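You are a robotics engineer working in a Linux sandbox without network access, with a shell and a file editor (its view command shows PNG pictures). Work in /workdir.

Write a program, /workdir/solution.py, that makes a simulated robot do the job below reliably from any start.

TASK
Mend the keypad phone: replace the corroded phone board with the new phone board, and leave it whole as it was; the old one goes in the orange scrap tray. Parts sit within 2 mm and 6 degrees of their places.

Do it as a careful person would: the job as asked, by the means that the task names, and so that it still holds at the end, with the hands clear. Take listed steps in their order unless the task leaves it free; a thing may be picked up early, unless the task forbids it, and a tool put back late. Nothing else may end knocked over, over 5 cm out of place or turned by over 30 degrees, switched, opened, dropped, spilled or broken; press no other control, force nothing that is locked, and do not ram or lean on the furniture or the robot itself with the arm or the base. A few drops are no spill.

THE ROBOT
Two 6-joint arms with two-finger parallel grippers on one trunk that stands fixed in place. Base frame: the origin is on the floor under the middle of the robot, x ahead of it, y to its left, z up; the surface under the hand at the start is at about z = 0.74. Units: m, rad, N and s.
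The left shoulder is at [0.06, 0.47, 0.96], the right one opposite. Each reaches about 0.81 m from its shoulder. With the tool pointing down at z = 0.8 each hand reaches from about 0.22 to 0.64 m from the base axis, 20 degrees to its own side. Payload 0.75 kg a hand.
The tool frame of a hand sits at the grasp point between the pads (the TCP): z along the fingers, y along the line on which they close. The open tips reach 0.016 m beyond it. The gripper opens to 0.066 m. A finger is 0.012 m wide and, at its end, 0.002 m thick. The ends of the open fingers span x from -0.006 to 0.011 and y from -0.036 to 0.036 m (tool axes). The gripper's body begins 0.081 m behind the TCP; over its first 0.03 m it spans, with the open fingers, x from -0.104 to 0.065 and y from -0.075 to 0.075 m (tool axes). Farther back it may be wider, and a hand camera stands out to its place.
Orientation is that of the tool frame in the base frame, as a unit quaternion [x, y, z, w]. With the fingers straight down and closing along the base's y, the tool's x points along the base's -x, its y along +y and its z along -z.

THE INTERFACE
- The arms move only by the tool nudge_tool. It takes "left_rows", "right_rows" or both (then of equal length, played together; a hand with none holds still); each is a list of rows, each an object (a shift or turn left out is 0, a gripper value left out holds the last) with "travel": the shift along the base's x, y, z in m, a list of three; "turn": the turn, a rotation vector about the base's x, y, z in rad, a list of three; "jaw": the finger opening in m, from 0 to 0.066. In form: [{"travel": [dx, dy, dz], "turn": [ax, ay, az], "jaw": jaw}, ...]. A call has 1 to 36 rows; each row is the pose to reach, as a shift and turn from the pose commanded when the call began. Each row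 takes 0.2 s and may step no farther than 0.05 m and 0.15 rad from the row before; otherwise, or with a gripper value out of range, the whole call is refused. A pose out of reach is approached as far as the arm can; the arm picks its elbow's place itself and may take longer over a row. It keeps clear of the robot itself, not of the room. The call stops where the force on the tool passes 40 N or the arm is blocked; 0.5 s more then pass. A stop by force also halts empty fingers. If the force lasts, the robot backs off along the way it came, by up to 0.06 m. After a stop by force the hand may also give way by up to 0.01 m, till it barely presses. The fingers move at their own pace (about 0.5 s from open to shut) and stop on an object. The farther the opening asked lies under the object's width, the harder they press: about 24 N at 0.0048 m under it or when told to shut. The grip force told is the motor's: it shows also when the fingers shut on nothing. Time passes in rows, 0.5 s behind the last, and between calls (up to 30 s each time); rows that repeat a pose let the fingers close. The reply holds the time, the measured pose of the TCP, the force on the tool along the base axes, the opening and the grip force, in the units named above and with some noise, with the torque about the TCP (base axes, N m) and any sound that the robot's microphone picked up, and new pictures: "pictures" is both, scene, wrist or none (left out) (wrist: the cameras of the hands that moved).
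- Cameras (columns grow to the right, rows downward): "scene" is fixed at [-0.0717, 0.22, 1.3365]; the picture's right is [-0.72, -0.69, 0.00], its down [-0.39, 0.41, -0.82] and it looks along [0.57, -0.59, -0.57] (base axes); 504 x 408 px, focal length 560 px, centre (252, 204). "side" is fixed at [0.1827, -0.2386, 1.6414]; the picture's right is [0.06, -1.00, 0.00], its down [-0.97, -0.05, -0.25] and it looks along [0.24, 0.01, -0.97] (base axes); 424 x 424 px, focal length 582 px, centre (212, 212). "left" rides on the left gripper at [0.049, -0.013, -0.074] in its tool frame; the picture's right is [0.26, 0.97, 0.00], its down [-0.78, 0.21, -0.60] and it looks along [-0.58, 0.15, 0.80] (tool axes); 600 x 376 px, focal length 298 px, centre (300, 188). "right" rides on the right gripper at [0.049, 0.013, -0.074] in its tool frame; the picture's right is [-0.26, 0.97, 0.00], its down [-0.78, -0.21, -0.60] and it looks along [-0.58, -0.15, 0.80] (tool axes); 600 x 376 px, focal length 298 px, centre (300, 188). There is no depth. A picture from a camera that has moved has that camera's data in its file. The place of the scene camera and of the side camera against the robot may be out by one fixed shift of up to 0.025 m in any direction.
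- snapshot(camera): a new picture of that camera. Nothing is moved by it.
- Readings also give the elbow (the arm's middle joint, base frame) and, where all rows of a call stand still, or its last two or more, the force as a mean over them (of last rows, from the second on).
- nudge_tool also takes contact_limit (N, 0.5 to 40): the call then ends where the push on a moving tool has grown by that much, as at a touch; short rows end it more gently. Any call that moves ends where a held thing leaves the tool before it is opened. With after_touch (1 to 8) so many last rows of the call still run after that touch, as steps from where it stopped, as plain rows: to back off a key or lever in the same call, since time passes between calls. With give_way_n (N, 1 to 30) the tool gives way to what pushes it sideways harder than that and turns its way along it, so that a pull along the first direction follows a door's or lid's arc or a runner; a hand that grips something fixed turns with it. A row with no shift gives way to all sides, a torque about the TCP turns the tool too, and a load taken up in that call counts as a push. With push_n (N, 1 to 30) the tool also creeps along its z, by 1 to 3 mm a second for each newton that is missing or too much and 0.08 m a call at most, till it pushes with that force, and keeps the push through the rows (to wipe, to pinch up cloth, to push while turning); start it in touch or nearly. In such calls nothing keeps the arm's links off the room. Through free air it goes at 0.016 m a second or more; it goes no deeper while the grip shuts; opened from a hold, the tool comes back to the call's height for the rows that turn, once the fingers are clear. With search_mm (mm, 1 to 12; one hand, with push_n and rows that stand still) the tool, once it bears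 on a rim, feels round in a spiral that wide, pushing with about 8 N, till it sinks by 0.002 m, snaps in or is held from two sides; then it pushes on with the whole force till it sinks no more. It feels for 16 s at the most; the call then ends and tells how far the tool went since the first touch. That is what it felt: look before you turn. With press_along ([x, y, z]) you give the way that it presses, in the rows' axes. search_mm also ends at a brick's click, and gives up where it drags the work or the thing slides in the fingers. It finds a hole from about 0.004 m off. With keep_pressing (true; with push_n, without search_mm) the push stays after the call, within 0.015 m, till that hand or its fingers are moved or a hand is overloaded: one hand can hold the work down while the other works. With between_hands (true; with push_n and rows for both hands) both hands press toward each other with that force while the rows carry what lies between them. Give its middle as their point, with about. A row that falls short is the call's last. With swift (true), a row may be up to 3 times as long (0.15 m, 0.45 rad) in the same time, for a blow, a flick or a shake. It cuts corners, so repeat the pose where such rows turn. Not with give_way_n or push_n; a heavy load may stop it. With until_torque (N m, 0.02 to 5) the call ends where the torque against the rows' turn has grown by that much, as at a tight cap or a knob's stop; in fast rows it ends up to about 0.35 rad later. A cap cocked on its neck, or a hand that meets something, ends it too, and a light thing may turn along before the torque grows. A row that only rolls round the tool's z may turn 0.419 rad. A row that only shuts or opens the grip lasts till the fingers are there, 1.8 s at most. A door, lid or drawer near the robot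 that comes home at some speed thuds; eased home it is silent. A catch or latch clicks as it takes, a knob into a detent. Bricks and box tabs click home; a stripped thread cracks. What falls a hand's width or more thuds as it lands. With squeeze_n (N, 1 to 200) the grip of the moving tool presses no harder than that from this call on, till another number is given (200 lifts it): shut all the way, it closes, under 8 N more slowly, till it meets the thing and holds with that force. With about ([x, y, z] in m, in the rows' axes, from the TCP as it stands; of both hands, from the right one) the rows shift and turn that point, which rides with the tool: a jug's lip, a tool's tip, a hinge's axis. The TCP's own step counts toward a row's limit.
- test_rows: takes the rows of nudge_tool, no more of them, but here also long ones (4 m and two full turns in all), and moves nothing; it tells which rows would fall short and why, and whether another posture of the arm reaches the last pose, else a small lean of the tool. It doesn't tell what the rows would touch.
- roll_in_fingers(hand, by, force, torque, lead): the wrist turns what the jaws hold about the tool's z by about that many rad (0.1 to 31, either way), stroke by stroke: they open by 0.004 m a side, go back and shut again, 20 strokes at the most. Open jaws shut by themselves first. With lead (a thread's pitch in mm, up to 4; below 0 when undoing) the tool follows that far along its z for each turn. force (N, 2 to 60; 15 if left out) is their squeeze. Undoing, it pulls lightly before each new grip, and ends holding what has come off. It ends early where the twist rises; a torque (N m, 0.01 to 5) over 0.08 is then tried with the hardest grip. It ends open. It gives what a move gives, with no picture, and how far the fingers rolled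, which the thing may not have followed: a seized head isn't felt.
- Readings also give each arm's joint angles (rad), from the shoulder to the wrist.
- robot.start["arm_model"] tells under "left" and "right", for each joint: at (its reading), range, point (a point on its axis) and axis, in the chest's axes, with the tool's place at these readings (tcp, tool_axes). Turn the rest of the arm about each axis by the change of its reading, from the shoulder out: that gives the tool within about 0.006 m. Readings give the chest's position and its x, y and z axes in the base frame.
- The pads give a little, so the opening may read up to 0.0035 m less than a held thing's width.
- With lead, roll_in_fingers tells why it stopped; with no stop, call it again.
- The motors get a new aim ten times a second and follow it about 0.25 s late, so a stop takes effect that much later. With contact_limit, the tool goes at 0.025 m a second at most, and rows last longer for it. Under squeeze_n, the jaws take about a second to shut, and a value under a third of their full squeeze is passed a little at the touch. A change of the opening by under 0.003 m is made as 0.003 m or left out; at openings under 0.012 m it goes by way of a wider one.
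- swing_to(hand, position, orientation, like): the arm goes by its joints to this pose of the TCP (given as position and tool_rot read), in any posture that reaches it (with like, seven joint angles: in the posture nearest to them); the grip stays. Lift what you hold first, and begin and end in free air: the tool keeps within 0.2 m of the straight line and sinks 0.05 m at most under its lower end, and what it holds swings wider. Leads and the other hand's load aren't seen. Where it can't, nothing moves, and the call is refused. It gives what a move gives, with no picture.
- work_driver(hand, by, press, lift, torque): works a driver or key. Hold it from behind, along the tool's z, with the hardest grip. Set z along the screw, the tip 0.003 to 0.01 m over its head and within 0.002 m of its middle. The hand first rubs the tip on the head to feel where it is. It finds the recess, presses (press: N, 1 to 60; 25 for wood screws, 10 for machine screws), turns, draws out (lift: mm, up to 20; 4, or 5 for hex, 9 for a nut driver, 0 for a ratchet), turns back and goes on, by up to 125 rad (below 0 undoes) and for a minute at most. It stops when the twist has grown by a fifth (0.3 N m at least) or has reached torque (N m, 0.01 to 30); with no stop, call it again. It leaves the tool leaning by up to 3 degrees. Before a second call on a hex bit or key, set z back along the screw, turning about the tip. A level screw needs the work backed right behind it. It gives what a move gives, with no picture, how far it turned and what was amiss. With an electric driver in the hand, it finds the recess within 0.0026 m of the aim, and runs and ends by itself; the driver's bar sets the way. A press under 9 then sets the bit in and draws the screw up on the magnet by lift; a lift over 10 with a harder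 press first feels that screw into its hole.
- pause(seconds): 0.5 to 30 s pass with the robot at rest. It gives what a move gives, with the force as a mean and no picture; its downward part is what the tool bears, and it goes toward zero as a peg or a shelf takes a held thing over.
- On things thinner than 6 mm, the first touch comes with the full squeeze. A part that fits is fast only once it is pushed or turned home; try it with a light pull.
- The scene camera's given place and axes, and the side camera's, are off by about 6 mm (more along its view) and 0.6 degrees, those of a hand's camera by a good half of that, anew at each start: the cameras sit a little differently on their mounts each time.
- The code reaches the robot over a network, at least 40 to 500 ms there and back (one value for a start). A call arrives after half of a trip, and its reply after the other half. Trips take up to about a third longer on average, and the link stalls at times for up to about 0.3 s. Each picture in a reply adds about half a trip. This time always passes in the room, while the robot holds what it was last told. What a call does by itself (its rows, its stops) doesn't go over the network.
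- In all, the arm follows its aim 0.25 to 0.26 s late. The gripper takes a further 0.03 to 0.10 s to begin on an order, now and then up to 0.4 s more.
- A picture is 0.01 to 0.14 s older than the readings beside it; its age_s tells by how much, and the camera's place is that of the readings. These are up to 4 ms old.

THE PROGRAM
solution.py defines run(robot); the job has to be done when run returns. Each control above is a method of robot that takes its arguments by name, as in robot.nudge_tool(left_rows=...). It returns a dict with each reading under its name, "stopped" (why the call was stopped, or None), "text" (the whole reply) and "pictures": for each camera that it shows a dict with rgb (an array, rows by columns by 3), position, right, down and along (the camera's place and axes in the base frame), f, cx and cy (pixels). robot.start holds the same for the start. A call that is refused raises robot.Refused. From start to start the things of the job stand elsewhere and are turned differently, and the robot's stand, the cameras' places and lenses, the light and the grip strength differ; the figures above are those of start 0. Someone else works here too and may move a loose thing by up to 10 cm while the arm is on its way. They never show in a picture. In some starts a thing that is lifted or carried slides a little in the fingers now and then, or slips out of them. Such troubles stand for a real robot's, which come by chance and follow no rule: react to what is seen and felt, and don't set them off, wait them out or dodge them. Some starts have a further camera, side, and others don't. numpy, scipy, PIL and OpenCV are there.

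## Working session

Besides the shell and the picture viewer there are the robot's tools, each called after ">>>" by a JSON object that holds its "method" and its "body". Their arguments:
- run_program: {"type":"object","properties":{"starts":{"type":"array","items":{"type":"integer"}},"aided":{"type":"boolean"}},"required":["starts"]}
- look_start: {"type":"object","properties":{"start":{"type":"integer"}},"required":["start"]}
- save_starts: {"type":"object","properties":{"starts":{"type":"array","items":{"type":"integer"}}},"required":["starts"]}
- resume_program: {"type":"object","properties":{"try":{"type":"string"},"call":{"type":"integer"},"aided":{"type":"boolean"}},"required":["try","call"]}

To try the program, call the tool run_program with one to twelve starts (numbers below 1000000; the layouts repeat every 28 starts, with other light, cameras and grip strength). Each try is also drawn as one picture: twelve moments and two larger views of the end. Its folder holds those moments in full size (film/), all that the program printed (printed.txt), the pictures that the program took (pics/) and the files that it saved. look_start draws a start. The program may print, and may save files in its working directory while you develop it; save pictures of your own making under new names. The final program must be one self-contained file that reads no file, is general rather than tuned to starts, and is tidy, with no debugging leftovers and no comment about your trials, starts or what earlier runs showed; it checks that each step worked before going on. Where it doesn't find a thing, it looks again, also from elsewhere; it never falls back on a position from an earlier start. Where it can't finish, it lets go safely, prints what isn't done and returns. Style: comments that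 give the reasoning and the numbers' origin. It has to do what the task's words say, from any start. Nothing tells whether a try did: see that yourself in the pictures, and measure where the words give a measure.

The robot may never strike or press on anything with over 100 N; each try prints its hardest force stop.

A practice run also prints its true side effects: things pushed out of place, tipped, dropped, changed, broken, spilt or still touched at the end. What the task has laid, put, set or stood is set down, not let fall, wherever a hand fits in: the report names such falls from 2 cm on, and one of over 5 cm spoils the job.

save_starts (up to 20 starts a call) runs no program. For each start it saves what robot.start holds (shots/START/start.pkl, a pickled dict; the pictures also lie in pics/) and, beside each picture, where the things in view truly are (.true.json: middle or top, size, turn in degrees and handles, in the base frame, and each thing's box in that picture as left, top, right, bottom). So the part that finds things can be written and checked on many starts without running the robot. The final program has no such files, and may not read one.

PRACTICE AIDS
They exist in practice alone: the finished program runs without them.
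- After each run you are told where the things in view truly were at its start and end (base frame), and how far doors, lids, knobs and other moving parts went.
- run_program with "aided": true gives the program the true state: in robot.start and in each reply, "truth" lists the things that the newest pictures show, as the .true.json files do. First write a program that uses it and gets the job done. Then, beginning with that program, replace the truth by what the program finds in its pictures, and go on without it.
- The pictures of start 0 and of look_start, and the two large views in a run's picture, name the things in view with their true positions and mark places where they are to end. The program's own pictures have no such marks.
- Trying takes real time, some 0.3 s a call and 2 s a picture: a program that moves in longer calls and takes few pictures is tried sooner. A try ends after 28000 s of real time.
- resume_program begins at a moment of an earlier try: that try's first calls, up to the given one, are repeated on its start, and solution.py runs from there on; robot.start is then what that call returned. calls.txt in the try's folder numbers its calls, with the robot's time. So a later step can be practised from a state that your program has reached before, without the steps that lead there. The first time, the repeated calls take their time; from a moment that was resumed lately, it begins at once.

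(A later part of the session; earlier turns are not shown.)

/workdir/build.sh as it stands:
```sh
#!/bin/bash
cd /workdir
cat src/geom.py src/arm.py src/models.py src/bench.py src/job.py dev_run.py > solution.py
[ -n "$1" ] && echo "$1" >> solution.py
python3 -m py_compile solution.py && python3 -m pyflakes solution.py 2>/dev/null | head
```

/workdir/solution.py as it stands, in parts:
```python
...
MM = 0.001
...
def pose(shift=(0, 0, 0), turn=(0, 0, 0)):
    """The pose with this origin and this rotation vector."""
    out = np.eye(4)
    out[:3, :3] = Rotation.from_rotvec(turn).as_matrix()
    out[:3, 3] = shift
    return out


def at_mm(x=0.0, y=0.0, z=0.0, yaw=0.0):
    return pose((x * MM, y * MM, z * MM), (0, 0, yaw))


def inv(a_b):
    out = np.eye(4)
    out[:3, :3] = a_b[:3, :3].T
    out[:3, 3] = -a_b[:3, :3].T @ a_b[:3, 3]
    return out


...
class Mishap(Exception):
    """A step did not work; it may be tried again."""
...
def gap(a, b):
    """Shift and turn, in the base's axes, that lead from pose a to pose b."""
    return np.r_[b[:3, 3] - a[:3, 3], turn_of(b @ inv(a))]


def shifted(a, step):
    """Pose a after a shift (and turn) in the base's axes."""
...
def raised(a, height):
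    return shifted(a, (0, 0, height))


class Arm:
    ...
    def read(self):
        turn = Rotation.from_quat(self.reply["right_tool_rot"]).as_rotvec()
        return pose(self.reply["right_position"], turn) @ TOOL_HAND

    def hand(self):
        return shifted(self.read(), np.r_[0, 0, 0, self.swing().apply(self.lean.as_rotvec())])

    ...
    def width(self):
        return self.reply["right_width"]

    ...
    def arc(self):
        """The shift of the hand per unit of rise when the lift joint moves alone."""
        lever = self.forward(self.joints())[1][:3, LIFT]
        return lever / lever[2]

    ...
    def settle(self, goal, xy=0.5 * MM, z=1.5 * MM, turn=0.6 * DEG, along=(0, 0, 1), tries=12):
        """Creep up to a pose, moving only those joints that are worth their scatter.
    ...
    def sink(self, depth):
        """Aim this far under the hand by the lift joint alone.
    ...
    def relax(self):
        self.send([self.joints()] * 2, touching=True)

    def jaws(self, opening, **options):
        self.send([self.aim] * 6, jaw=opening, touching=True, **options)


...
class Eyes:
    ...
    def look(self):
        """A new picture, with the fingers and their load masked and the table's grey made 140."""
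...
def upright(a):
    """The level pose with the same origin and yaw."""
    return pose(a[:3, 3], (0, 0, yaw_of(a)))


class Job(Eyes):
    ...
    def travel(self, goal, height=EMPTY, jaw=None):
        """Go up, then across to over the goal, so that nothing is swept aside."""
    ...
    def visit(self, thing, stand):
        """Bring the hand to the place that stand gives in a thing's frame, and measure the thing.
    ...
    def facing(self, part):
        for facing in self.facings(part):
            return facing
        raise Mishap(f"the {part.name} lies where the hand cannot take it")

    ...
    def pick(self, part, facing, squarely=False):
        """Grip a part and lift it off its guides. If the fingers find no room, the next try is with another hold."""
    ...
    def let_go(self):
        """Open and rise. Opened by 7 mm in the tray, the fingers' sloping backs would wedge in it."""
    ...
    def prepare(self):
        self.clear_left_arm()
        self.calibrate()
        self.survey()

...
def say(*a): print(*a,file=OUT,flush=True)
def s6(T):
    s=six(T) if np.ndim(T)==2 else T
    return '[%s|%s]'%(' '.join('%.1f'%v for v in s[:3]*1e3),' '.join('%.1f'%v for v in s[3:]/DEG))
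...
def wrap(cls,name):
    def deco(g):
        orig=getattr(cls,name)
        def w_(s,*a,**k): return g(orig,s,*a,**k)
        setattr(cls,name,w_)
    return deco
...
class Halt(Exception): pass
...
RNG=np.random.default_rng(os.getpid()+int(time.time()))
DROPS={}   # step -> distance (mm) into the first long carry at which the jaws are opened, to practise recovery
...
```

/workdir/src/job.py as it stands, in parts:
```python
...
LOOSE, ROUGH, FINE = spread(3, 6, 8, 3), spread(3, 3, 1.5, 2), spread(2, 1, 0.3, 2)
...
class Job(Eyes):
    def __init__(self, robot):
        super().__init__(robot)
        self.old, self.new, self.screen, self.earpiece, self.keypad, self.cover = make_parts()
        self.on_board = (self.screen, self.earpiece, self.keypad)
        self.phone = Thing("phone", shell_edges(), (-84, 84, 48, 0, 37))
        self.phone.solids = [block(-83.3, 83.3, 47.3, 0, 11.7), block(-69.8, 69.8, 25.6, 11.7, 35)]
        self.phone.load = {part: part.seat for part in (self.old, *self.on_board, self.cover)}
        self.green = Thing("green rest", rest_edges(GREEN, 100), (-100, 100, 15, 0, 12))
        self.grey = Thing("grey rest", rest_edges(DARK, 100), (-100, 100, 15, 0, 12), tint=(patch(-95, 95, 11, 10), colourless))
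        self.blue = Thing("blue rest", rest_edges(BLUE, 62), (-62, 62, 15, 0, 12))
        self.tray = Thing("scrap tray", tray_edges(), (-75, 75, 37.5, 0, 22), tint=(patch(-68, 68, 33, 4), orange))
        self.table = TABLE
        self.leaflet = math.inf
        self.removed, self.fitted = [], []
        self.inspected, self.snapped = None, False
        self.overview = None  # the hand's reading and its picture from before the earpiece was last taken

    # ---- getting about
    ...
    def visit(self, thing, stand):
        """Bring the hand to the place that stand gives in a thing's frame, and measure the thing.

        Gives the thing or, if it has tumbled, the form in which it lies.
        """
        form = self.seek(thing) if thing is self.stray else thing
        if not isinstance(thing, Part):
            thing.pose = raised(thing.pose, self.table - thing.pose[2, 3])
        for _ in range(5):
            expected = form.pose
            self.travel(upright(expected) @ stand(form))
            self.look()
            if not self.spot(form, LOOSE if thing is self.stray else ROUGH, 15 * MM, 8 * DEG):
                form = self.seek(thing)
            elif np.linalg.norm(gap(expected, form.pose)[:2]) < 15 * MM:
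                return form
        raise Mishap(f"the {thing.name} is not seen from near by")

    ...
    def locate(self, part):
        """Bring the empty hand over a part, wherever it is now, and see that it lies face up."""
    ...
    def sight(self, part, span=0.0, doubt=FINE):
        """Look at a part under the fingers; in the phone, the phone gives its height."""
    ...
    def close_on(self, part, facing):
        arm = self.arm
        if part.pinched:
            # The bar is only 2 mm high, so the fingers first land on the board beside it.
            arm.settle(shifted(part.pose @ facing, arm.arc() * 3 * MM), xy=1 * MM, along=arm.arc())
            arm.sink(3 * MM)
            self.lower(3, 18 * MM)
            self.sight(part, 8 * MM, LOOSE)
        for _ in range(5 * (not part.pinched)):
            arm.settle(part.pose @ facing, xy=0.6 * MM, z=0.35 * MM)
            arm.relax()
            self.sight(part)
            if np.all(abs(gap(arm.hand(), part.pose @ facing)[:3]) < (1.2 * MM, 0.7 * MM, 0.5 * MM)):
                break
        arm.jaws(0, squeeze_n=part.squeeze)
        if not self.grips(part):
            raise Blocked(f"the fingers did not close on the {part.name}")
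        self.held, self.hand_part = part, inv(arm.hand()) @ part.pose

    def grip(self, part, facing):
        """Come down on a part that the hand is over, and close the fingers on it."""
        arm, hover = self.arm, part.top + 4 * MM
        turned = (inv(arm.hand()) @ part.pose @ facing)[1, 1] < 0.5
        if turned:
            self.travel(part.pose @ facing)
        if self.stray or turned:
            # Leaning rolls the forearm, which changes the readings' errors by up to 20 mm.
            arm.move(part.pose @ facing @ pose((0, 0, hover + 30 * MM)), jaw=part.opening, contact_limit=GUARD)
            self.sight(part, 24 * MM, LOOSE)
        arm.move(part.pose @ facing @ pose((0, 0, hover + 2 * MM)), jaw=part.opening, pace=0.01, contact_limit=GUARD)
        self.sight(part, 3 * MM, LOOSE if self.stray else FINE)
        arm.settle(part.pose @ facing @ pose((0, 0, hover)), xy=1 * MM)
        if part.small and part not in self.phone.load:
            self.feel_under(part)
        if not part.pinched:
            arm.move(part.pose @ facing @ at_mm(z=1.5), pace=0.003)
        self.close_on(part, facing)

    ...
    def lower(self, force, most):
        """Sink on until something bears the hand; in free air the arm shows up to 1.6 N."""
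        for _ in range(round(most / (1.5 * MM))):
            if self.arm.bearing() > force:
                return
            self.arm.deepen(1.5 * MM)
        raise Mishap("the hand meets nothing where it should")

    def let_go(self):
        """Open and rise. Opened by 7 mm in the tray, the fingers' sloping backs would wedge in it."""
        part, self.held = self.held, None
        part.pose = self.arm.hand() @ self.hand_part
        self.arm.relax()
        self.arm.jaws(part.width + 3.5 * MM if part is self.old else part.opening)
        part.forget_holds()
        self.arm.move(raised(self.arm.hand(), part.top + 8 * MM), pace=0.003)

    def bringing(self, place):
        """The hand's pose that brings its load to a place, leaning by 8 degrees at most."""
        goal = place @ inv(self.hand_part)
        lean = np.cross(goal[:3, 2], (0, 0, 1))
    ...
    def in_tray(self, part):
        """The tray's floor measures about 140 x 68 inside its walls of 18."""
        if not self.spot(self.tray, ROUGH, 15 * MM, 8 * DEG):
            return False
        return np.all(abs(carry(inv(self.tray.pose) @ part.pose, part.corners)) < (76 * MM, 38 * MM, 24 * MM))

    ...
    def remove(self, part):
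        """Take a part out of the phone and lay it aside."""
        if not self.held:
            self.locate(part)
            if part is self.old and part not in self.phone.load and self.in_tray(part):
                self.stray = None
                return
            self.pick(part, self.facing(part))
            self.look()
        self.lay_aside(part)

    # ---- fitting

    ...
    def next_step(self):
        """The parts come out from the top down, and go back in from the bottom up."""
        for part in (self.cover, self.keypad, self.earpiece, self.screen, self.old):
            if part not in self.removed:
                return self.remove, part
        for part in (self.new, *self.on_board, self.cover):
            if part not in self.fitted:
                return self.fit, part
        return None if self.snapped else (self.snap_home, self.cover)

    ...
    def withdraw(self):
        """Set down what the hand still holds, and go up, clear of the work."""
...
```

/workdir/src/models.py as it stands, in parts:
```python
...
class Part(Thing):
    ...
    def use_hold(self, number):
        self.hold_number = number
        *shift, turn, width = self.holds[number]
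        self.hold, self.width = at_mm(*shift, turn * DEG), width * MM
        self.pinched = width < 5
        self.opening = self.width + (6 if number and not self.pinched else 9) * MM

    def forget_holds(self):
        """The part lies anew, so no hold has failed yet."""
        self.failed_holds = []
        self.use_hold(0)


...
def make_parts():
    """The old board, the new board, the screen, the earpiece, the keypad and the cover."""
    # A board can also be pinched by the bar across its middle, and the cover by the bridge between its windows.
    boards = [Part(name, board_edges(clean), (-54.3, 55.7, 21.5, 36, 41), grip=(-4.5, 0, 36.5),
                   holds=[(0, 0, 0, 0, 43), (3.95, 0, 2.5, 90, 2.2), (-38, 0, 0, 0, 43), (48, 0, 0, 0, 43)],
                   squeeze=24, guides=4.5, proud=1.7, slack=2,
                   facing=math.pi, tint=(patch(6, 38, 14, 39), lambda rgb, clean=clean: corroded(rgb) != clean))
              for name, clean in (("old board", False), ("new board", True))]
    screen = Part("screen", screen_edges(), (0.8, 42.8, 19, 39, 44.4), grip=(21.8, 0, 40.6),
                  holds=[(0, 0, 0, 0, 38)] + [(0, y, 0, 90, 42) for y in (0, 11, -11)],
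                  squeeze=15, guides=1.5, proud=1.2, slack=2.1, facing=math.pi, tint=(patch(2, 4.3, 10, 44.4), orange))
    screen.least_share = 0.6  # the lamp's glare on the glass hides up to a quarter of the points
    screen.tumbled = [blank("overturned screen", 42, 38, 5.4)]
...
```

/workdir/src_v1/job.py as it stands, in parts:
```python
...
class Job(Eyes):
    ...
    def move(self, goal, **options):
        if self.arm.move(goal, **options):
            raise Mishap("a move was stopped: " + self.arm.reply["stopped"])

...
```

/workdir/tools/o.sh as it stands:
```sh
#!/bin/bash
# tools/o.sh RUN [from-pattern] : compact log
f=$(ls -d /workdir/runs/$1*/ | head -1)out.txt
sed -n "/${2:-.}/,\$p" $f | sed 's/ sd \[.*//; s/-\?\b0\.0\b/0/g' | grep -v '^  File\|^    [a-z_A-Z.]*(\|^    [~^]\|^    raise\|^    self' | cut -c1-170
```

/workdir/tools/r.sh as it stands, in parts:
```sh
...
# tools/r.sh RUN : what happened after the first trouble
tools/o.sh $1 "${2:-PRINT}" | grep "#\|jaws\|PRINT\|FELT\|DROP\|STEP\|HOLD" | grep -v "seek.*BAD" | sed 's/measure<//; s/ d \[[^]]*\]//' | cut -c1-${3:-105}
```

View /workdir/view/b.png

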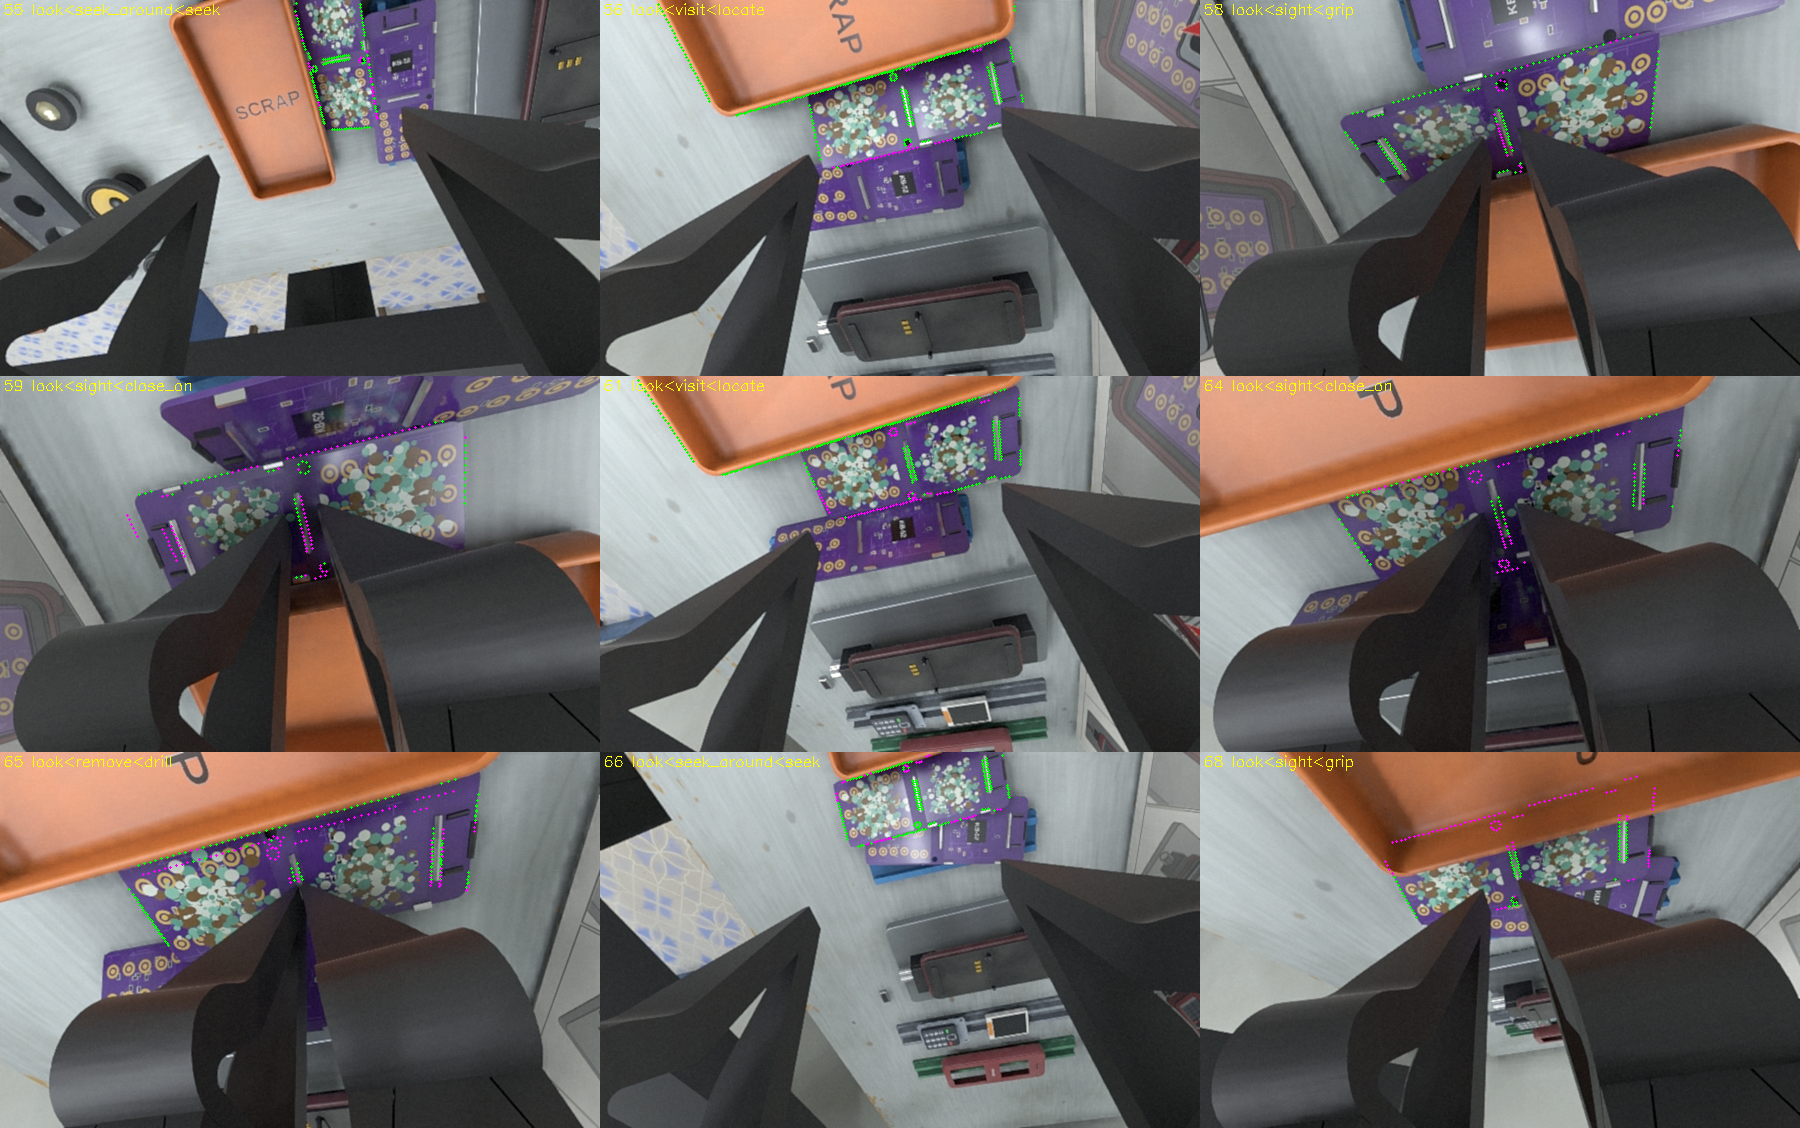

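View /workdir/view/a.png

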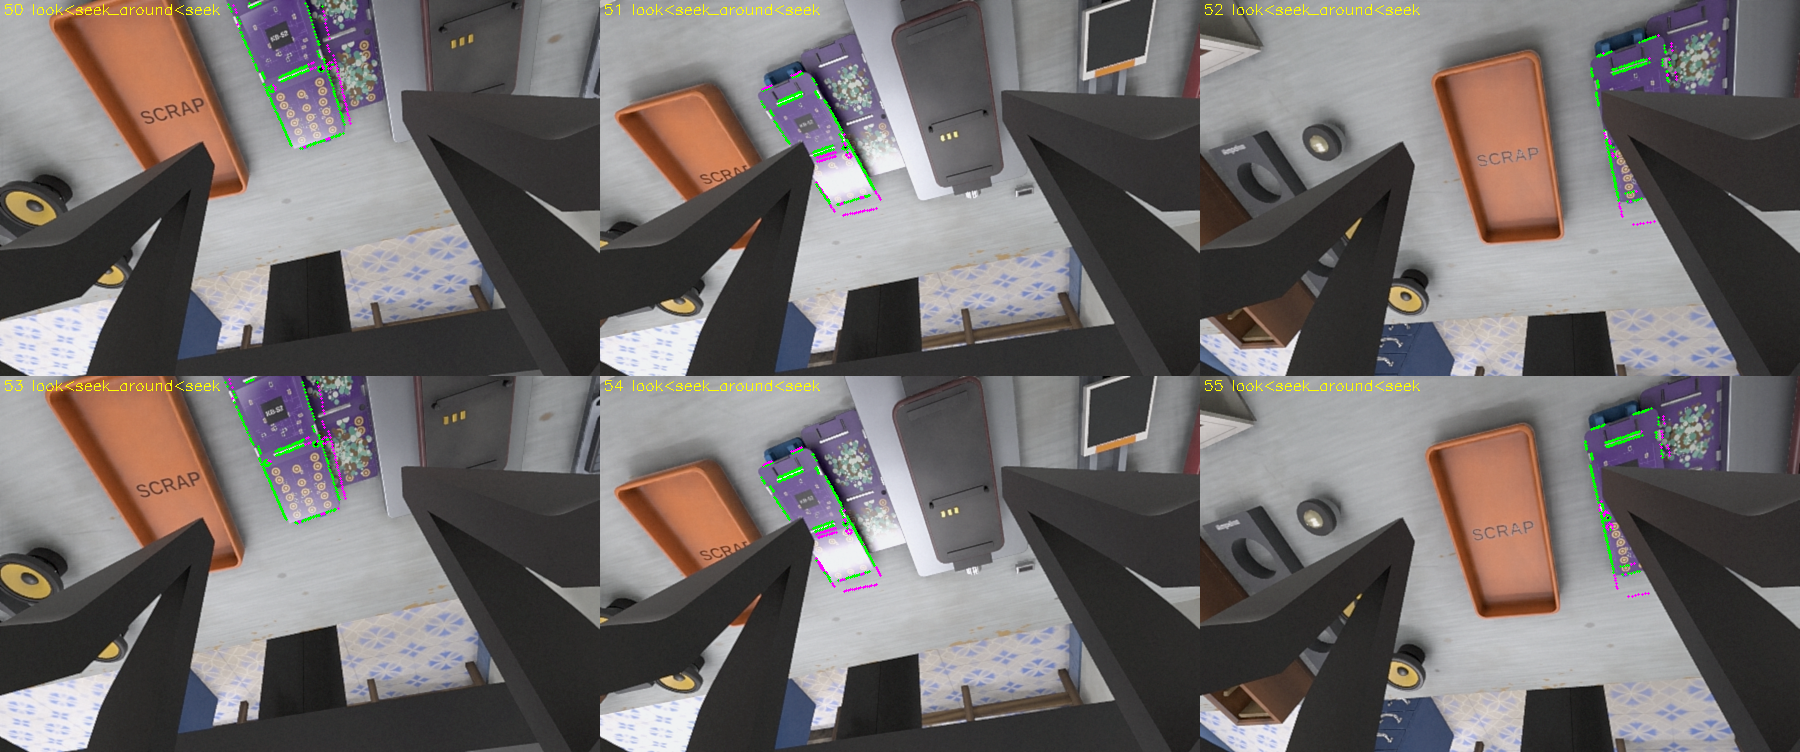

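```bash
cd /workdir && python3 - <<'E'
def sub(p,a,b):
    s=open(p).read();assert s.count(a)==1,(p,a,s.count(a));open(p,'w').write(s.replace(a,b))
sub('src/job.py','''        if part.pinched:
            # The bar is only 2 mm high, so the fingers first land on the board beside it.
            arm.settle(shifted(part.pose @ facing, arm.arc() * 3 * MM), xy=1 * MM, along=arm.arc())
            arm.sink(3 * MM)
            self.lower(3, 18 * MM)
            self.sight(part, 8 * MM, LOOSE)
        for _ in range(5 * (not part.pinched)):
''','''        for _ in range(5):
''')
sub('src/job.py','''                break
        arm.jaws(0''','''                break
        if part.pinched:
            # The bar is only 2 mm high, so the fingers land on the board beside it.
            arm.sink(gap(part.pose @ facing, arm.hand())[2] + 2 * MM)
        arm.jaws(0''')
sub('src/job.py','''        if not part.pinched:
            arm.move(part.pose @ facing @ at_mm(z=1.5), pace=0.003)
''','''        arm.move(part.pose @ facing @ at_mm(z=1.5), pace=0.003)
''')
sub('src/models.py','(3.95, 0, 2.5, 90, 2.2)','(3.95, 0, 3.9, 90, 2.2)')
sub('src/job.py','''        if not self.held:
            self.locate(part)
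            if part is self.old and part not in self.phone.load and self.in_tray(part):
                self.stray = None
                return
            self.pick''','''        if not self.held:
            fallen = part is self.old and part not in self.phone.load
            self.stray = part if fallen else self.stray
            self.locate(part)
            if fallen and self.in_tray(part):
                self.stray = None
                return
            if fallen and self.new not in self.fitted and not self.swapped and part.pose[2, 3] < self.table + 9 * MM:
                raise Mishap("the old board may be caught under the new one")
            self.pick''')
sub('src/job.py','''        for part in (self.cover, self.keypad, self.earpiece, self.screen, self.old):
            if part not in self.removed:''','''        if self.swapped % 2 and self.new not in self.fitted:
            return self.fit, self.new
        for part in (self.cover, self.keypad, self.earpiece, self.screen, self.old):
            if part not in self.removed:''')
sub('src/job.py','''            part.forget_holds()
        if self.held in part.tumbled:''','''            part.forget_holds()
        elif not self.held and part in (self.old, self.new) and self.old not in (*self.removed, *self.phone.load):
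            # One board may lie on the other, so they take turns at going first.
            self.swapped += 1
            self.stray = None
        if self.held in part.tumbled:''')
sub('src/job.py','''        self.inspected, self.snapped = None, False
''','''        self.inspected, self.snapped = None, False
        self.swapped = 0  # how often the boards have changed their order
''')
E
cat > dev_y.py <<'E'
# full job; DROPS keyed by (action, part) with a number of repeats; FORCE = hold number to force for boards
@wrap(Job,'bring')
def w_bring2(o,s,action,part):
    key=action.__name__+' '+part.name
    if PLAN.get(key,0)>0:
        PLAN[key]-=1;DROPS[K]=RNG.uniform(*SPAN)
    if SHORT and action==s.fit and part is s.screen: s.withdraw();raise Halt()
    return o(s,action,part)
@wrap(Job,'choose_hold')
def w_ch2(o,s,form):
    o(s,form)
    if FORCE and 'board' in form.name and not form.failed_holds: form.use_hold(FORCE)
SHORT=True;FORCE=0;SPAN=(.15,.9)
E
cat > plan.sh <<'E'
#!/bin/bash
# ./plan.sh "python line" : full job with dev_y.py (PLAN={'remove old board':1,...}; SHORT stops after the new board)
cd /workdir; ./build.sh; cat dev_y.py >> solution.py; echo "$1" >> solution.py; python3 -m py_compile solution.py
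E
chmod +x plan.sh; ./plan.sh "PLAN={'remove old board':1,'fit new board':1};FORCE=1;SPAN=(.3,.95)"; grep CHECKPOINT runs/043_start2[57]/out.txt runs/042_start20/out.txt
```

```text
runs/043_start25/out.txt:CHECKPOINT 0 call 8
runs/043_start25/out.txt:CHECKPOINT 1 call 48
runs/043_start25/out.txt:CHECKPOINT 2 call 83
runs/043_start25/out.txt:CHECKPOINT 3 call 145
runs/043_start25/out.txt:CHECKPOINT 4 call 184
runs/043_start27/out.txt:CHECKPOINT 0 call 8
runs/043_start27/out.txt:CHECKPOINT 1 call 70
runs/043_start27/out.txt:CHECKPOINT 2 call 118
runs/043_start27/out.txt:CHECKPOINT 3 call 166
runs/043_start27/out.txt:CHECKPOINT 4 call 234
runs/042_start20/out.txt:CHECKPOINT 0 call 8
runs/042_start20/out.txt:CHECKPOINT 1 call 84
runs/042_start20/out.txt:CHECKPOINT 2 call 148
runs/042_start20/out.txt:CHECKPOINT 3 call 194
runs/042_start20/out.txt:CHECKPOINT 4 call 269
runs/042_start20/out.txt:CHECKPOINT 5 call 466
```

>>> {"method": "resume_program", "body": {"try": "043_start25", "call": 184}}

```text
start 25: the program ran to its end; ended at 1101 s after 491 calls; force stops 0; side effects: none; picture: runs/044_start25/film.png
truly, at the start (base frame, m): new phone board middle [0.429, -0.147, 0.755], turned -93.0 degrees; small phone screen middle [0.467, -0.245, 0.782], turned -90.0 degrees; black keypad middle [0.418, -0.245, 0.783], turned -90.0 degrees; red front cover middle [0.445, -0.245, 0.78], turned -90.0 degrees; scrap top [0.445, -0.05, 0.744], turned -90.0 degrees; woofer middle [0.315, 0.105, 0.756], turned -90.0 degrees; woofer middle [0.405, 0.105, 0.756], turned -90.0 degrees; orange scrap tray middle [0.445, -0.05, 0.751], turned -90.0 degrees; tweeter middle [0.49, 0.105, 0.752], turned -90.0 degrees; blue board rest middle [0.428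, -0.147, 0.746], turned -93.0 degrees; grey front panel middle [0.405, 0.197, 0.748], turned -90.0 degrees; grey parts rest middle [0.43, -0.35, 0.746], turned -90.0 degrees; phone holder middle [0.445, -0.245, 0.762], turned -90.0 degrees; green parts rest middle [0.43, -0.425, 0.746], turned -90.0 degrees; brown speaker cabinet middle [0.405, 0.3, 0.771], turned -90.0 degrees; phone leaflet middle [0.62, -0.25, 0.887], turned -89.0 degrees
truly, at the end (base frame, m): new phone board middle [0.446, -0.245, 0.779], turned -90.0 degrees; small phone screen middle [0.453, -0.35, 0.754], turned -90.0 degrees; earpiece middle [0.334, -0.284, 0.742], turned -90.0 degrees; black keypad middle [0.383, -0.349, 0.756], turned -90.0 degrees; red front cover middle [0.429, -0.424, 0.758], turned -90.0 degrees; corroded phone board middle [0.447, -0.048, 0.747], turned -90.0 degrees; scrap top [0.445, -0.05, 0.744], turned -90.0 degrees; orange scrap tray middle [0.445, -0.05, 0.751], turned -90.0 degrees; blue board rest middle [0.429, -0.145, 0.746], turned -92.0 degrees; woofer middle [0.405, 0.105, 0.756], turned -90.0 degrees; tweeter middle [0.49, 0.105, 0.752], turned -90.0 degrees; phone holder middle [0.445, -0.245, 0.762], turned -90.0 degrees; woofer middle [0.315, 0.105, 0.756], turned -90.0 degrees; phone leaflet middle [0.62, -0.25, 0.887], turned -89.0 degrees; brown speaker cabinet middle [0.405, 0.3, 0.771], turned -90.0 degrees; grey front panel middle [0.405, 0.197, 0.748], turned -90.0 degrees
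a move was dropped for practice
the old board has slipped out of the fingers
the fingers did not close on the old board
the new board has shifted in the fingers
a move was dropped for practice
the new board has slipped out of the fingers
the seat of the new board is not seen
the old board is not seen under the fingers
calls 675 pics 73 399s
```

>>> {"method": "resume_program", "body": {"try": "043_start27", "call": 234}}

```text
start 27: the program ran to its end; ended at 1056 s after 419 calls; force stops 0; side effects: none; picture: runs/045_start27/film.png
truly, at the start (base frame, m): new phone board middle [0.489, -0.145, 0.755], turned -85.0 degrees; small phone screen middle [0.517, -0.245, 0.782], turned -90.0 degrees; black keypad middle [0.468, -0.245, 0.783], turned -90.0 degrees; red front cover middle [0.495, -0.245, 0.78], turned -90.0 degrees; scrap top [0.487, -0.043, 0.744], turned -95.0 degrees; woofer middle [0.365, 0.105, 0.756], turned -90.0 degrees; woofer middle [0.455, 0.105, 0.756], turned -90.0 degrees; orange scrap tray middle [0.487, -0.043, 0.751], turned -95.0 degrees; tweeter middle [0.54, 0.105, 0.752], turned -90.0 degrees; grey front panel middle [0.455, 0.197, 0.748], turned -90.0 degrees; blue board rest middle [0.488, -0.145, 0.746], turned -85.0 degrees; grey parts rest middle [0.48, -0.35, 0.746], turned -90.0 degrees; green parts rest middle [0.48, -0.425, 0.746], turned -90.0 degrees; phone holder middle [0.495, -0.245, 0.762], turned -90.0 degrees; brown speaker cabinet middle [0.455, 0.3, 0.771], turned -90.0 degrees; phone leaflet middle [0.683, -0.213, 0.887], turned -89.0 degrees
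truly, at the end (base frame, m): new phone board middle [0.496, -0.245, 0.779], turned -90.0 degrees; small phone screen middle [0.503, -0.351, 0.754], turned -91.0 degrees; earpiece middle [0.387, -0.291, 0.742], turned -92.0 degrees; black keypad middle [0.433, -0.351, 0.756], turned -90.0 degrees; red front cover middle [0.471, -0.426, 0.758], turned -90.0 degrees; corroded phone board middle [0.487, -0.047, 0.747], turned -93.0 degrees; scrap top [0.487, -0.043, 0.744], turned -95.0 degrees; orange scrap tray middle [0.487, -0.043, 0.751], turned -95.0 degrees; blue board rest middle [0.488, -0.144, 0.746], turned -87.0 degrees; woofer middle [0.455, 0.105, 0.756], turned -90.0 degrees; tweeter middle [0.54, 0.105, 0.752], turned -90.0 degrees; woofer middle [0.365, 0.105, 0.756], turned -90.0 degrees; phone holder middle [0.495, -0.245, 0.762], turned -90.0 degrees; phone leaflet middle [0.683, -0.213, 0.887], turned -89.0 degrees; grey front panel middle [0.455, 0.197, 0.748], turned -90.0 degrees; brown speaker cabinet middle [0.455, 0.3, 0.771], turned -90.0 degrees
a move was dropped for practice
the old board has slipped out of the fingers
the old board may be caught under the new one
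a move was dropped for practice
the new board has slipped out of the fingers
a move was stopped in row 2 (right hand): the held thing left the tool; the commanded pose
the new board has slipped out of the fingers
a move was stopped in row 5 (right hand): the held thing left the tool; the commanded pose
the new board has slipped out of the fingers
a move was stopped in row 7 (right hand): the held thing left the tool; the commanded pose
the old board has slipped out of the fingers
the hand bears on something
a move was stopped in row 14 (right hand): the held thing left the tool; the commanded pos
the old board has slipped out of the fingers
the old board lies where the hand cannot take it
the old board lies where the hand cannot take it
the old board lies where the hand cannot take it
a move was stopped in row 3 (right hand): the held thing left the tool; the commanded pose
the old board has slipped out of the fingers
calls 653 pics 72 516s
```

```bash
cd /workdir && tools/o.sh 045_start27 "DROP new" | grep -v "seek.*BAD\|in_tray\|deepen" | grep "close_on\|jaws\|sink\|check_hold\|PRINT\|!!\|HOLD\|move.*pick\|move.*set_down" | sed 's/measure<//; s/ d \[[^]]*\]//' | cut -c1-125 | head -90
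```

```text
   !! 307 None dropped for practice
PRINT c307 a move was dropped for practice
PRINT c308 the new board has slipped out of the fingers
    jaws c309 [-0.2 -0.3 0.2|0 0 0] w 4.0 g 0.1 b -0.6
  HOLD new board 0 [] 7.7/11.5/11.2/3.4 [-3.6 0.7 40.8|-1.0 5.2 -0.3]
    move c321 grip<pick<remove [3.8 2.0 12.4|0.4 5.2 0.4] err [-0.1 1.2 1.1|-0.1 0.1 0.2] b -1.0 w 11.0
    move c323 grip<pick<remove [-2.6 -2.9 -29.9|-0.3 0.4 -0.6] err [-1.1 0.1 -0.7|-0.2 0 0.1] b 0.8 w 11.0
    move c326 grip<pick<remove [-0.6 -0.3 -7.0|-0.1 0 0.1] err [-0.2 -0.5 -0.1|-0.1 -0.1 0.1] b 1.2 w 11.0
  #19 c329 sight<close_on new board 178 0.90  hand [4.1 0.1 4.4|0.1 0 -90.0]
    sink c330 2.5 [-0.4 -0.3 -1.5|0.1 0.2 0.1] b 0.4
    jaws c331 [0 -0.1 -0.3|0 0 0] w 0.5 g 28.4 b 0.9
    move c332 pick<remove<recover [0 0 4.0|0 0 0] err [1.1 0.4 2.5|0.1 -0.2 0] b -0.4 w 0.5
    move c333 pick<remove<recover [-1.1 -0.4 1.5|-0.1 0.2 0] err [0.2 0.2 -1.0|-0.1 -0.1 0] b -1.5 w 0.5
  #20 c334 check_hold<look<remove new board 148 0.88  hand [4.4 -0.1 2.7|3.8 -2.8 -90.1]
    move c335 travel<set_down<lay_aside [0 0 17.8|0 0 0] err [0.9 0.7 -0.3|0.2 -0.2 0] b -1.9 w 0.5
    move c336 travel<set_down<lay_aside [-39.1 0 10.0|0 0 0] err [0.2 -0.1 -1.6|-0.3 0.1 0.2] b -0.4 w 0.5
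   !! 337 None stopped in row 2 (right hand): the held thing left the tool; the commanded pose is now the
PRINT c337 a move was stopped in row 2 (right hand): the held thing left the tool; the commanded pose
PRINT c338 the new board has slipped out of the fingers
    jaws c339 [0.1 -0.1 0|0 0 0.2] w 4.0 g 0 b 0.1
  HOLD new board 0 [] 5.4/9.7/4.7/12.0 [-44.9 4.7 36.4|0 -7.9 4.3]
    move c347 grip<pick<remove [-5.9 1.3 8.9|0.7 -8.1 0.7] err [1.2 0.3 1.3|0.3 -0.1 0.2] b -0.1 w 11.1
    move c349 grip<pick<remove [2.3 2.0 -28.0|0.1 0.3 0.2] err [-1.5 -0.5 -1.1|-0.3 0.2 -0.2] b -0.1 w 11.1
    move c353 grip<pick<remove [1.0 -0.5 -7.7|0.1 0.3 0] err [0.2 -0.7 0.3|0 0 0.1] b 0 w 11.1
  #25 c356 sight<close_on new board 170 0.86  hand [4.4 0.1 4.1|0.7 0 -90.4]
    sink c357 2.3 [0 0.3 -0.9|0 0 0] b 0.3
    jaws c358 [0 0.1 -0.2|0 0 0.2] w 0.6 g 22.7 b 1.1
   !! 359 None stopped in row 5 (right hand): the held thing left the tool; the commanded pose is now the
PRINT c359 a move was stopped in row 5 (right hand): the held thing left the tool; the commanded pose
PRINT c360 the new board has slipped out of the fingers
    jaws c361 [0.3 -0.2 0.1|-0.1 -0.1 -0.1] w 4.0 g 0 b -0.2
  HOLD new board 0 [] 5.8/10.0/3.7/12.3 [-43.3 5.2 36.6|0.1 -7.9 3.1]
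    move c370 grip<pick<remove [-4.2 1.1 8.6|0.7 -7.8 0.4] err [-0.3 -1.1 -0.5|0.1 0.1 -0.4] b -0.4 w 10.8
    move c372 grip<pick<remove [3.7 3.4 -26.4|0.2 0 0.6] err [1.0 -0.6 0.3|0.1 0.2 0.1] b -0.2 w 10.8
    move c375 grip<pick<remove [0.2 0.5 -7.4|0.4 0 0.1] err [-1.1 0.8 -1.2|-0.1 0.1 0.1] b 0.8 w 10.8
  #30 c389 sight<close_on new board 179 0.89  hand [3.6 -0.3 4.3|0 0.3 -90.1]
    sink c390 2.3 [-0.1 0.3 -1.7|0.2 -0.2 0] b 0.9
    jaws c391 [-1.0 -0.9 -0.3|-0.3 0.4 0] w 0.8 g 15.7 b 2.0
    move c392 pick<remove<recover [0 0 4.0|0 0 0] err [-0.1 -0.8 -0.4|-0.2 0.1 -0.1] b -0.5 w 0.8
    move c393 pick<remove<recover [0.1 0.8 4.4|0.2 -0.1 0.1] err [-0.2 0.7 -0.5|0.3 -0.1 -0.2] b -1.1 w 0.7
  #31 c394 check_hold<look<remove new board 83 0.49 BAD hand [4.0 -0.4 2.4|-0.6 0.6 -90.8]
  #31 c394 check_hold<look<remove new board 150 0.89  hand [4.3 -0.3 2.6|2.4 -1.5 -90.0]
    move c395 travel<set_down<lay_aside [0 0 13.4|0 0 0] err [-0.4 0.8 0.1|0.1 0.3 0.1] b -2.0 w 0.7
    move c396 travel<set_down<lay_aside [0 0 10.0|0 0 0] err [0.7 0 0|0.1 -0.2 -0.2] b -1.9 w 0.7
    move c399 travel<set_down<lay_aside [-112.4 -81.7 -18.9|-4.6 8.0 -3.5] err [1.0 -1.0 0|-0.4 0 0.1] b -0.7 w 0.7
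    move c400 set_down<lay_aside<remove [2.8 3.4 -44.9|0.4 0 -0.1] err [-0.9 0.2 -0.7|0.1 0.3 0] b 0.1 w 0.7
    sink c402 3.0 [-1.3 -0.9 -3.3|-0.2 0.3 -0.1] b -0.2
    jaws c407 [0.8 -0.1 0.5|0 -0.1 -0.1] w 10.7 g 0 b 0.6
    move c408 let_go<set_down<lay_aside [0 0 12.5|0 0 0] err [0.3 0 -1.3|0 -0.1 -0.6] b -1.8 w 10.7
    move c421 grip<pick<fit [-0.5 -3.1 -58.6|1.2 0.6 -0.4] err [-0.3 2.2 0.4|0.1 0 0.4] b 1.2 w 51.7
    move c424 grip<pick<fit [0.1 0.1 -8.1|-0.1 -0.2 0.2] err [0.2 0.2 1.3|0.1 0.1 -0.1] b 1.3 w 51.7
  #37 c432 sight<close_on new board 262 0.96  hand [-0.1 0.5 0.1|0.1 0.3 0.1]
    jaws c433 [-0.1 0.1 0|-0.2 -0.2 -0.3] w 42.1 g 19.4 b 0.4
  #38 c434 check_hold<look<pick new board 244 0.95  hand [0 -0.2 -0.3|-0.6 0.2 0]
    move c435 pick<fit [0 0 4.0|0 0 0] err [-0.5 -0.2 -1.9|-0.1 0.2 0.3] b -1.7 w 42.1
    move c436 pick<fit [0.5 0.2 5.9|0.1 -0.2 -0.3] err [0.5 0.1 -0.8|0.2 0 0.2] b -1.0 w 42.1
  #39 c437 check_hold<look<fit new board 239 0.93  hand [-0.1 -0.1 -0.4|-0.7 0.3 0]
  #40 c444 check_hold<look<see_seat new board 238 0.93  hand [-0.1 -0.1 -0.3|-0.8 0.2 0.1]
  #41 c458 check_hold<look<see_seat new board 241 0.95  hand [-0.1 0 -0.4|-0.8 0.2 0.1]
    sink c459 3.7 [0 -0.8 -3.1|-0.2 0.1 -0.1] b 0.4
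  #42 c464 check_hold<look<see_seat new board 233 0.91  hand [-0.3 -0.1 -0.6|-0.8 0.5 0.1]
    jaws c467 [0.6 0.7 0.1|0.1 -0.2 0.3] w 52.1 g 0.1 b 0.2
  HOLD old board 1 [] -4.8/10.8/-3.9 [3.1 61.9 5.6|-24.8 0.8 0.7]
    move c482 grip<pick<remove [0.9 18.0 -24.1|-22.3 -0.2 0.8] err [-1.0 -0.1 -0.6|-0.4 -0.3 1.2] b -0.9 w 10.8
    move c484 grip<pick<remove [3.0 -10.1 -22.5|1.4 -0.5 -1.8] err [-1.0 -0.8 -2.7|-0.3 0.4 -0.1] b 0.7 w 10.8
    move c486 grip<pick<remove [1.0 -2.1 -5.8|0.5 -0.4 0.4] err [0.3 -1.4 -1.0|-0.1 0.3 -0.2] b 0.5 w 10.8
  #48 c498 sight<close_on old board 78 0.60  hand [3.8 0.1 2.9|-0.2 -0.4 -89.9]
  #49 c508 sight<close_on old board 82 0.63  hand [4.3 0.7 4.1|-0.1 0.6 -89.9]
    sink c509 1.9 [-0.4 -0.4 -2.2|-0.3 0 0.1] b 1.9
    jaws c510 [-0.1 0.3 -0.1|0.1 -0.1 0.1] w 0.5 g 28.6 b 2.6
    move c511 pick<remove [0 0 4.0|0 0 0] err [-0.9 -0.4 -2.3|-0.3 0.2 -0.2] b 0.3 w 0.5
    move c512 pick<remove [0.9 0.4 6.3|0.3 -0.2 0.2] err [-2.0 -0.6 -4.8|-0.3 0.6 0.1] b -0.8 w 0.5
  #50 c513 check_hold<look<remove old board 75 0.81  hand [4.7 1.3 2.3|0.6 -0.5 -90.3]
   !! 514 None stopped in row 7 (right hand): the held thing left the tool; the commanded pose is now the
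PRINT c514 a move was stopped in row 7 (right hand): the held thing left the tool; the commanded pose
PRINT c515 the old board has slipped out of the fingers
    jaws c516 [-0.1 0.1 -0.2|0.2 0.2 0] w 4.0 g 0 b 0.3
  HOLD old board 1 [] -5.2/10.0/-4.3/-4.3 [2.7 65.2 5.0|-16.7 0.3 2.6]
    move c525 grip<pick<remove [1.0 13.7 -25.8|-17.8 -0.3 0.4] err [-1.2 0.3 1.1|-0.4 -0.4 0.7] b -0.7 w 11.0
    move c527 grip<pick<remove [3.5 -8.0 -25.5|1.1 -0.1 -0.9] err [0.6 -1.0 -1.2|-0.1 0.1 -0.4] b 1.0 w 11.0
    move c529 grip<pick<remove [-0.8 -1.4 -7.6|0.5 -0.3 0.3] err [-0.9 -0.9 -1.8|-0.2 0.4 0.1] b 0.4 w 11.0
  #55 c535 sight<close_on old board 70 0.54  hand [4.2 0.9 3.9|-0.1 -0.6 -89.2]
  #56 c546 sight<close_on old board 83 0.64  hand [3.2 1.2 4.5|-0.4 0.3 -89.3]
  #57 c549 sight<close_on old board 86 0.66  hand [4.0 0.3 4.2|-0.3 0.4 -89.7]
    sink c550 2.2 [0 -0.2 -1.5|-0.1 -0.1 0.1] b 2.1
    jaws c551 [0.5 0.2 -0.2|0.2 0 -0.2] w 0.5 g 27.0 b 6.5
    move c552 pick<remove [0 0 4.0|0 0 0] err [-0.5 0.1 -1.9|-0.1 0.1 0] b -0.4 w 0.5
    move c553 pick<remove [0.5 -0.1 5.9|0.1 -0.1 0] err [-1.7 -0.9 -2.8|-0.2 0.3 0.1] b -0.9 w 0.5
  #58 c554 check_hold<look<remove old board 80 0.82  hand [5.2 0.7 2.6|1.8 -0.7 -90.2]
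  #59 c560 check_hold<look<visit old board 70 0.71  hand [5.0 0.8 2.8|3.4 -2.0 -90.0]
```

```bash
cd /workdir && cat > dev_z.py <<'E'
def w_work(s):
    s.prepare();part=s.new;arm=s.arm;res=[]
    for hold,sq in CONF*2:
        part.holds[1]=hold;part.squeeze=sq;s.stray=None
        try:
            part.use_hold(1);s.visit(part,s.facing);part.use_hold(1);part.pinched=True;s.stray=part;place=upright(part.pose)
            s.pick(part,s.facing(part));s.look();a=s.hand_part;w=arm.width();h=raised(arm.hand(),3*MM)
            for k in range(4): arm.move(shifted(h,(0.03*(-1)**k-.01,0,0)));arm.move(h@at_mm(yaw=.3*(-1)**k))
            arm.move(h);s.look();say('RESULT',hold[4],sq,'ok w %.1f %.1f'%(w*1e3,arm.width()*1e3),s6(inv(a)@s.hand_part),s6(inv(s.hand_part)))
            arm.move(raised(place@inv(s.hand_part),3*MM));arm.sink(3*MM);s.lower(2.2,30*MM);s.let_go()
        except Mishap as m:
            say('RESULT',hold[4],sq,str(m)[-50:]);s.held=None;arm.relax();arm.jaws(part.opening);s.travel(upright(arm.hand()))
    raise Halt()
Job.work=w_work
P=(3.95,0,3.9,90,2.2);B=(26.45,0,3.9,90,47)
CONF=[(B,8),(P,8),(B,24),(B,14),(P,4)]
E
./build.sh; cat dev_z.py >> solution.py
```

```text
(no output)
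```

>>> {"method": "resume_program", "body": {"try": "043_start25", "call": 184}}

```text
start 25: the program ran to its end; ended at 939 s after 393 calls; force stops 0; side effects: none; picture: runs/046_start25/film.png
truly, at the start (base frame, m): new phone board middle [0.429, -0.147, 0.755], turned -93.0 degrees; small phone screen middle [0.467, -0.245, 0.782], turned -90.0 degrees; black keypad middle [0.418, -0.245, 0.783], turned -90.0 degrees; red front cover middle [0.445, -0.245, 0.78], turned -90.0 degrees; scrap top [0.445, -0.05, 0.744], turned -90.0 degrees; woofer middle [0.315, 0.105, 0.756], turned -90.0 degrees; woofer middle [0.405, 0.105, 0.756], turned -90.0 degrees; orange scrap tray middle [0.445, -0.05, 0.751], turned -90.0 degrees; tweeter middle [0.49, 0.105, 0.752], turned -90.0 degrees; blue board rest middle [0.428, -0.147, 0.746], turned -93.0 degrees; grey front panel middle [0.405, 0.197, 0.748], turned -90.0 degrees; grey parts rest middle [0.43, -0.35, 0.746], turned -90.0 degrees; phone holder middle [0.445, -0.245, 0.762], turned -90.0 degrees; green parts rest middle [0.43, -0.425, 0.746], turned -90.0 degrees; brown speaker cabinet middle [0.405, 0.3, 0.771], turned -90.0 degrees; phone leaflet middle [0.62, -0.25, 0.887], turned -89.0 degrees
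truly, at the end (base frame, m): new phone board middle [0.44, -0.155, 0.755], turned -93.0 degrees; small phone screen middle [0.453, -0.35, 0.754], turned -90.0 degrees; earpiece middle [0.334, -0.284, 0.742], turned -90.0 degrees; black keypad middle [0.383, -0.349, 0.756], turned -90.0 degrees; red front cover middle [0.429, -0.424, 0.758], turned -90.0 degrees; corroded phone board middle [0.445, -0.245, 0.779], turned -90.0 degrees; scrap top [0.445, -0.05, 0.744], turned -90.0 degrees; blue board rest middle [0.429, -0.146, 0.746], turned -93.0 degrees; phone holder middle [0.445, -0.245, 0.762], turned -90.0 degrees; orange scrap tray middle [0.445, -0.05, 0.751], turned -90.0 degrees; phone leaflet middle [0.62, -0.25, 0.887], turned -89.0 degrees; grey parts rest middle [0.43, -0.35, 0.746], turned -90.0 degrees; woofer middle [0.405, 0.105, 0.756], turned -90.0 degrees; woofer middle [0.315, 0.105, 0.756], turned -90.0 degrees; green parts rest middle [0.43, -0.425, 0.746], turned -90.0 degrees; tweeter middle [0.49, 0.105, 0.752], turned -90.0 degrees
calls 577 pics 58 396s
```

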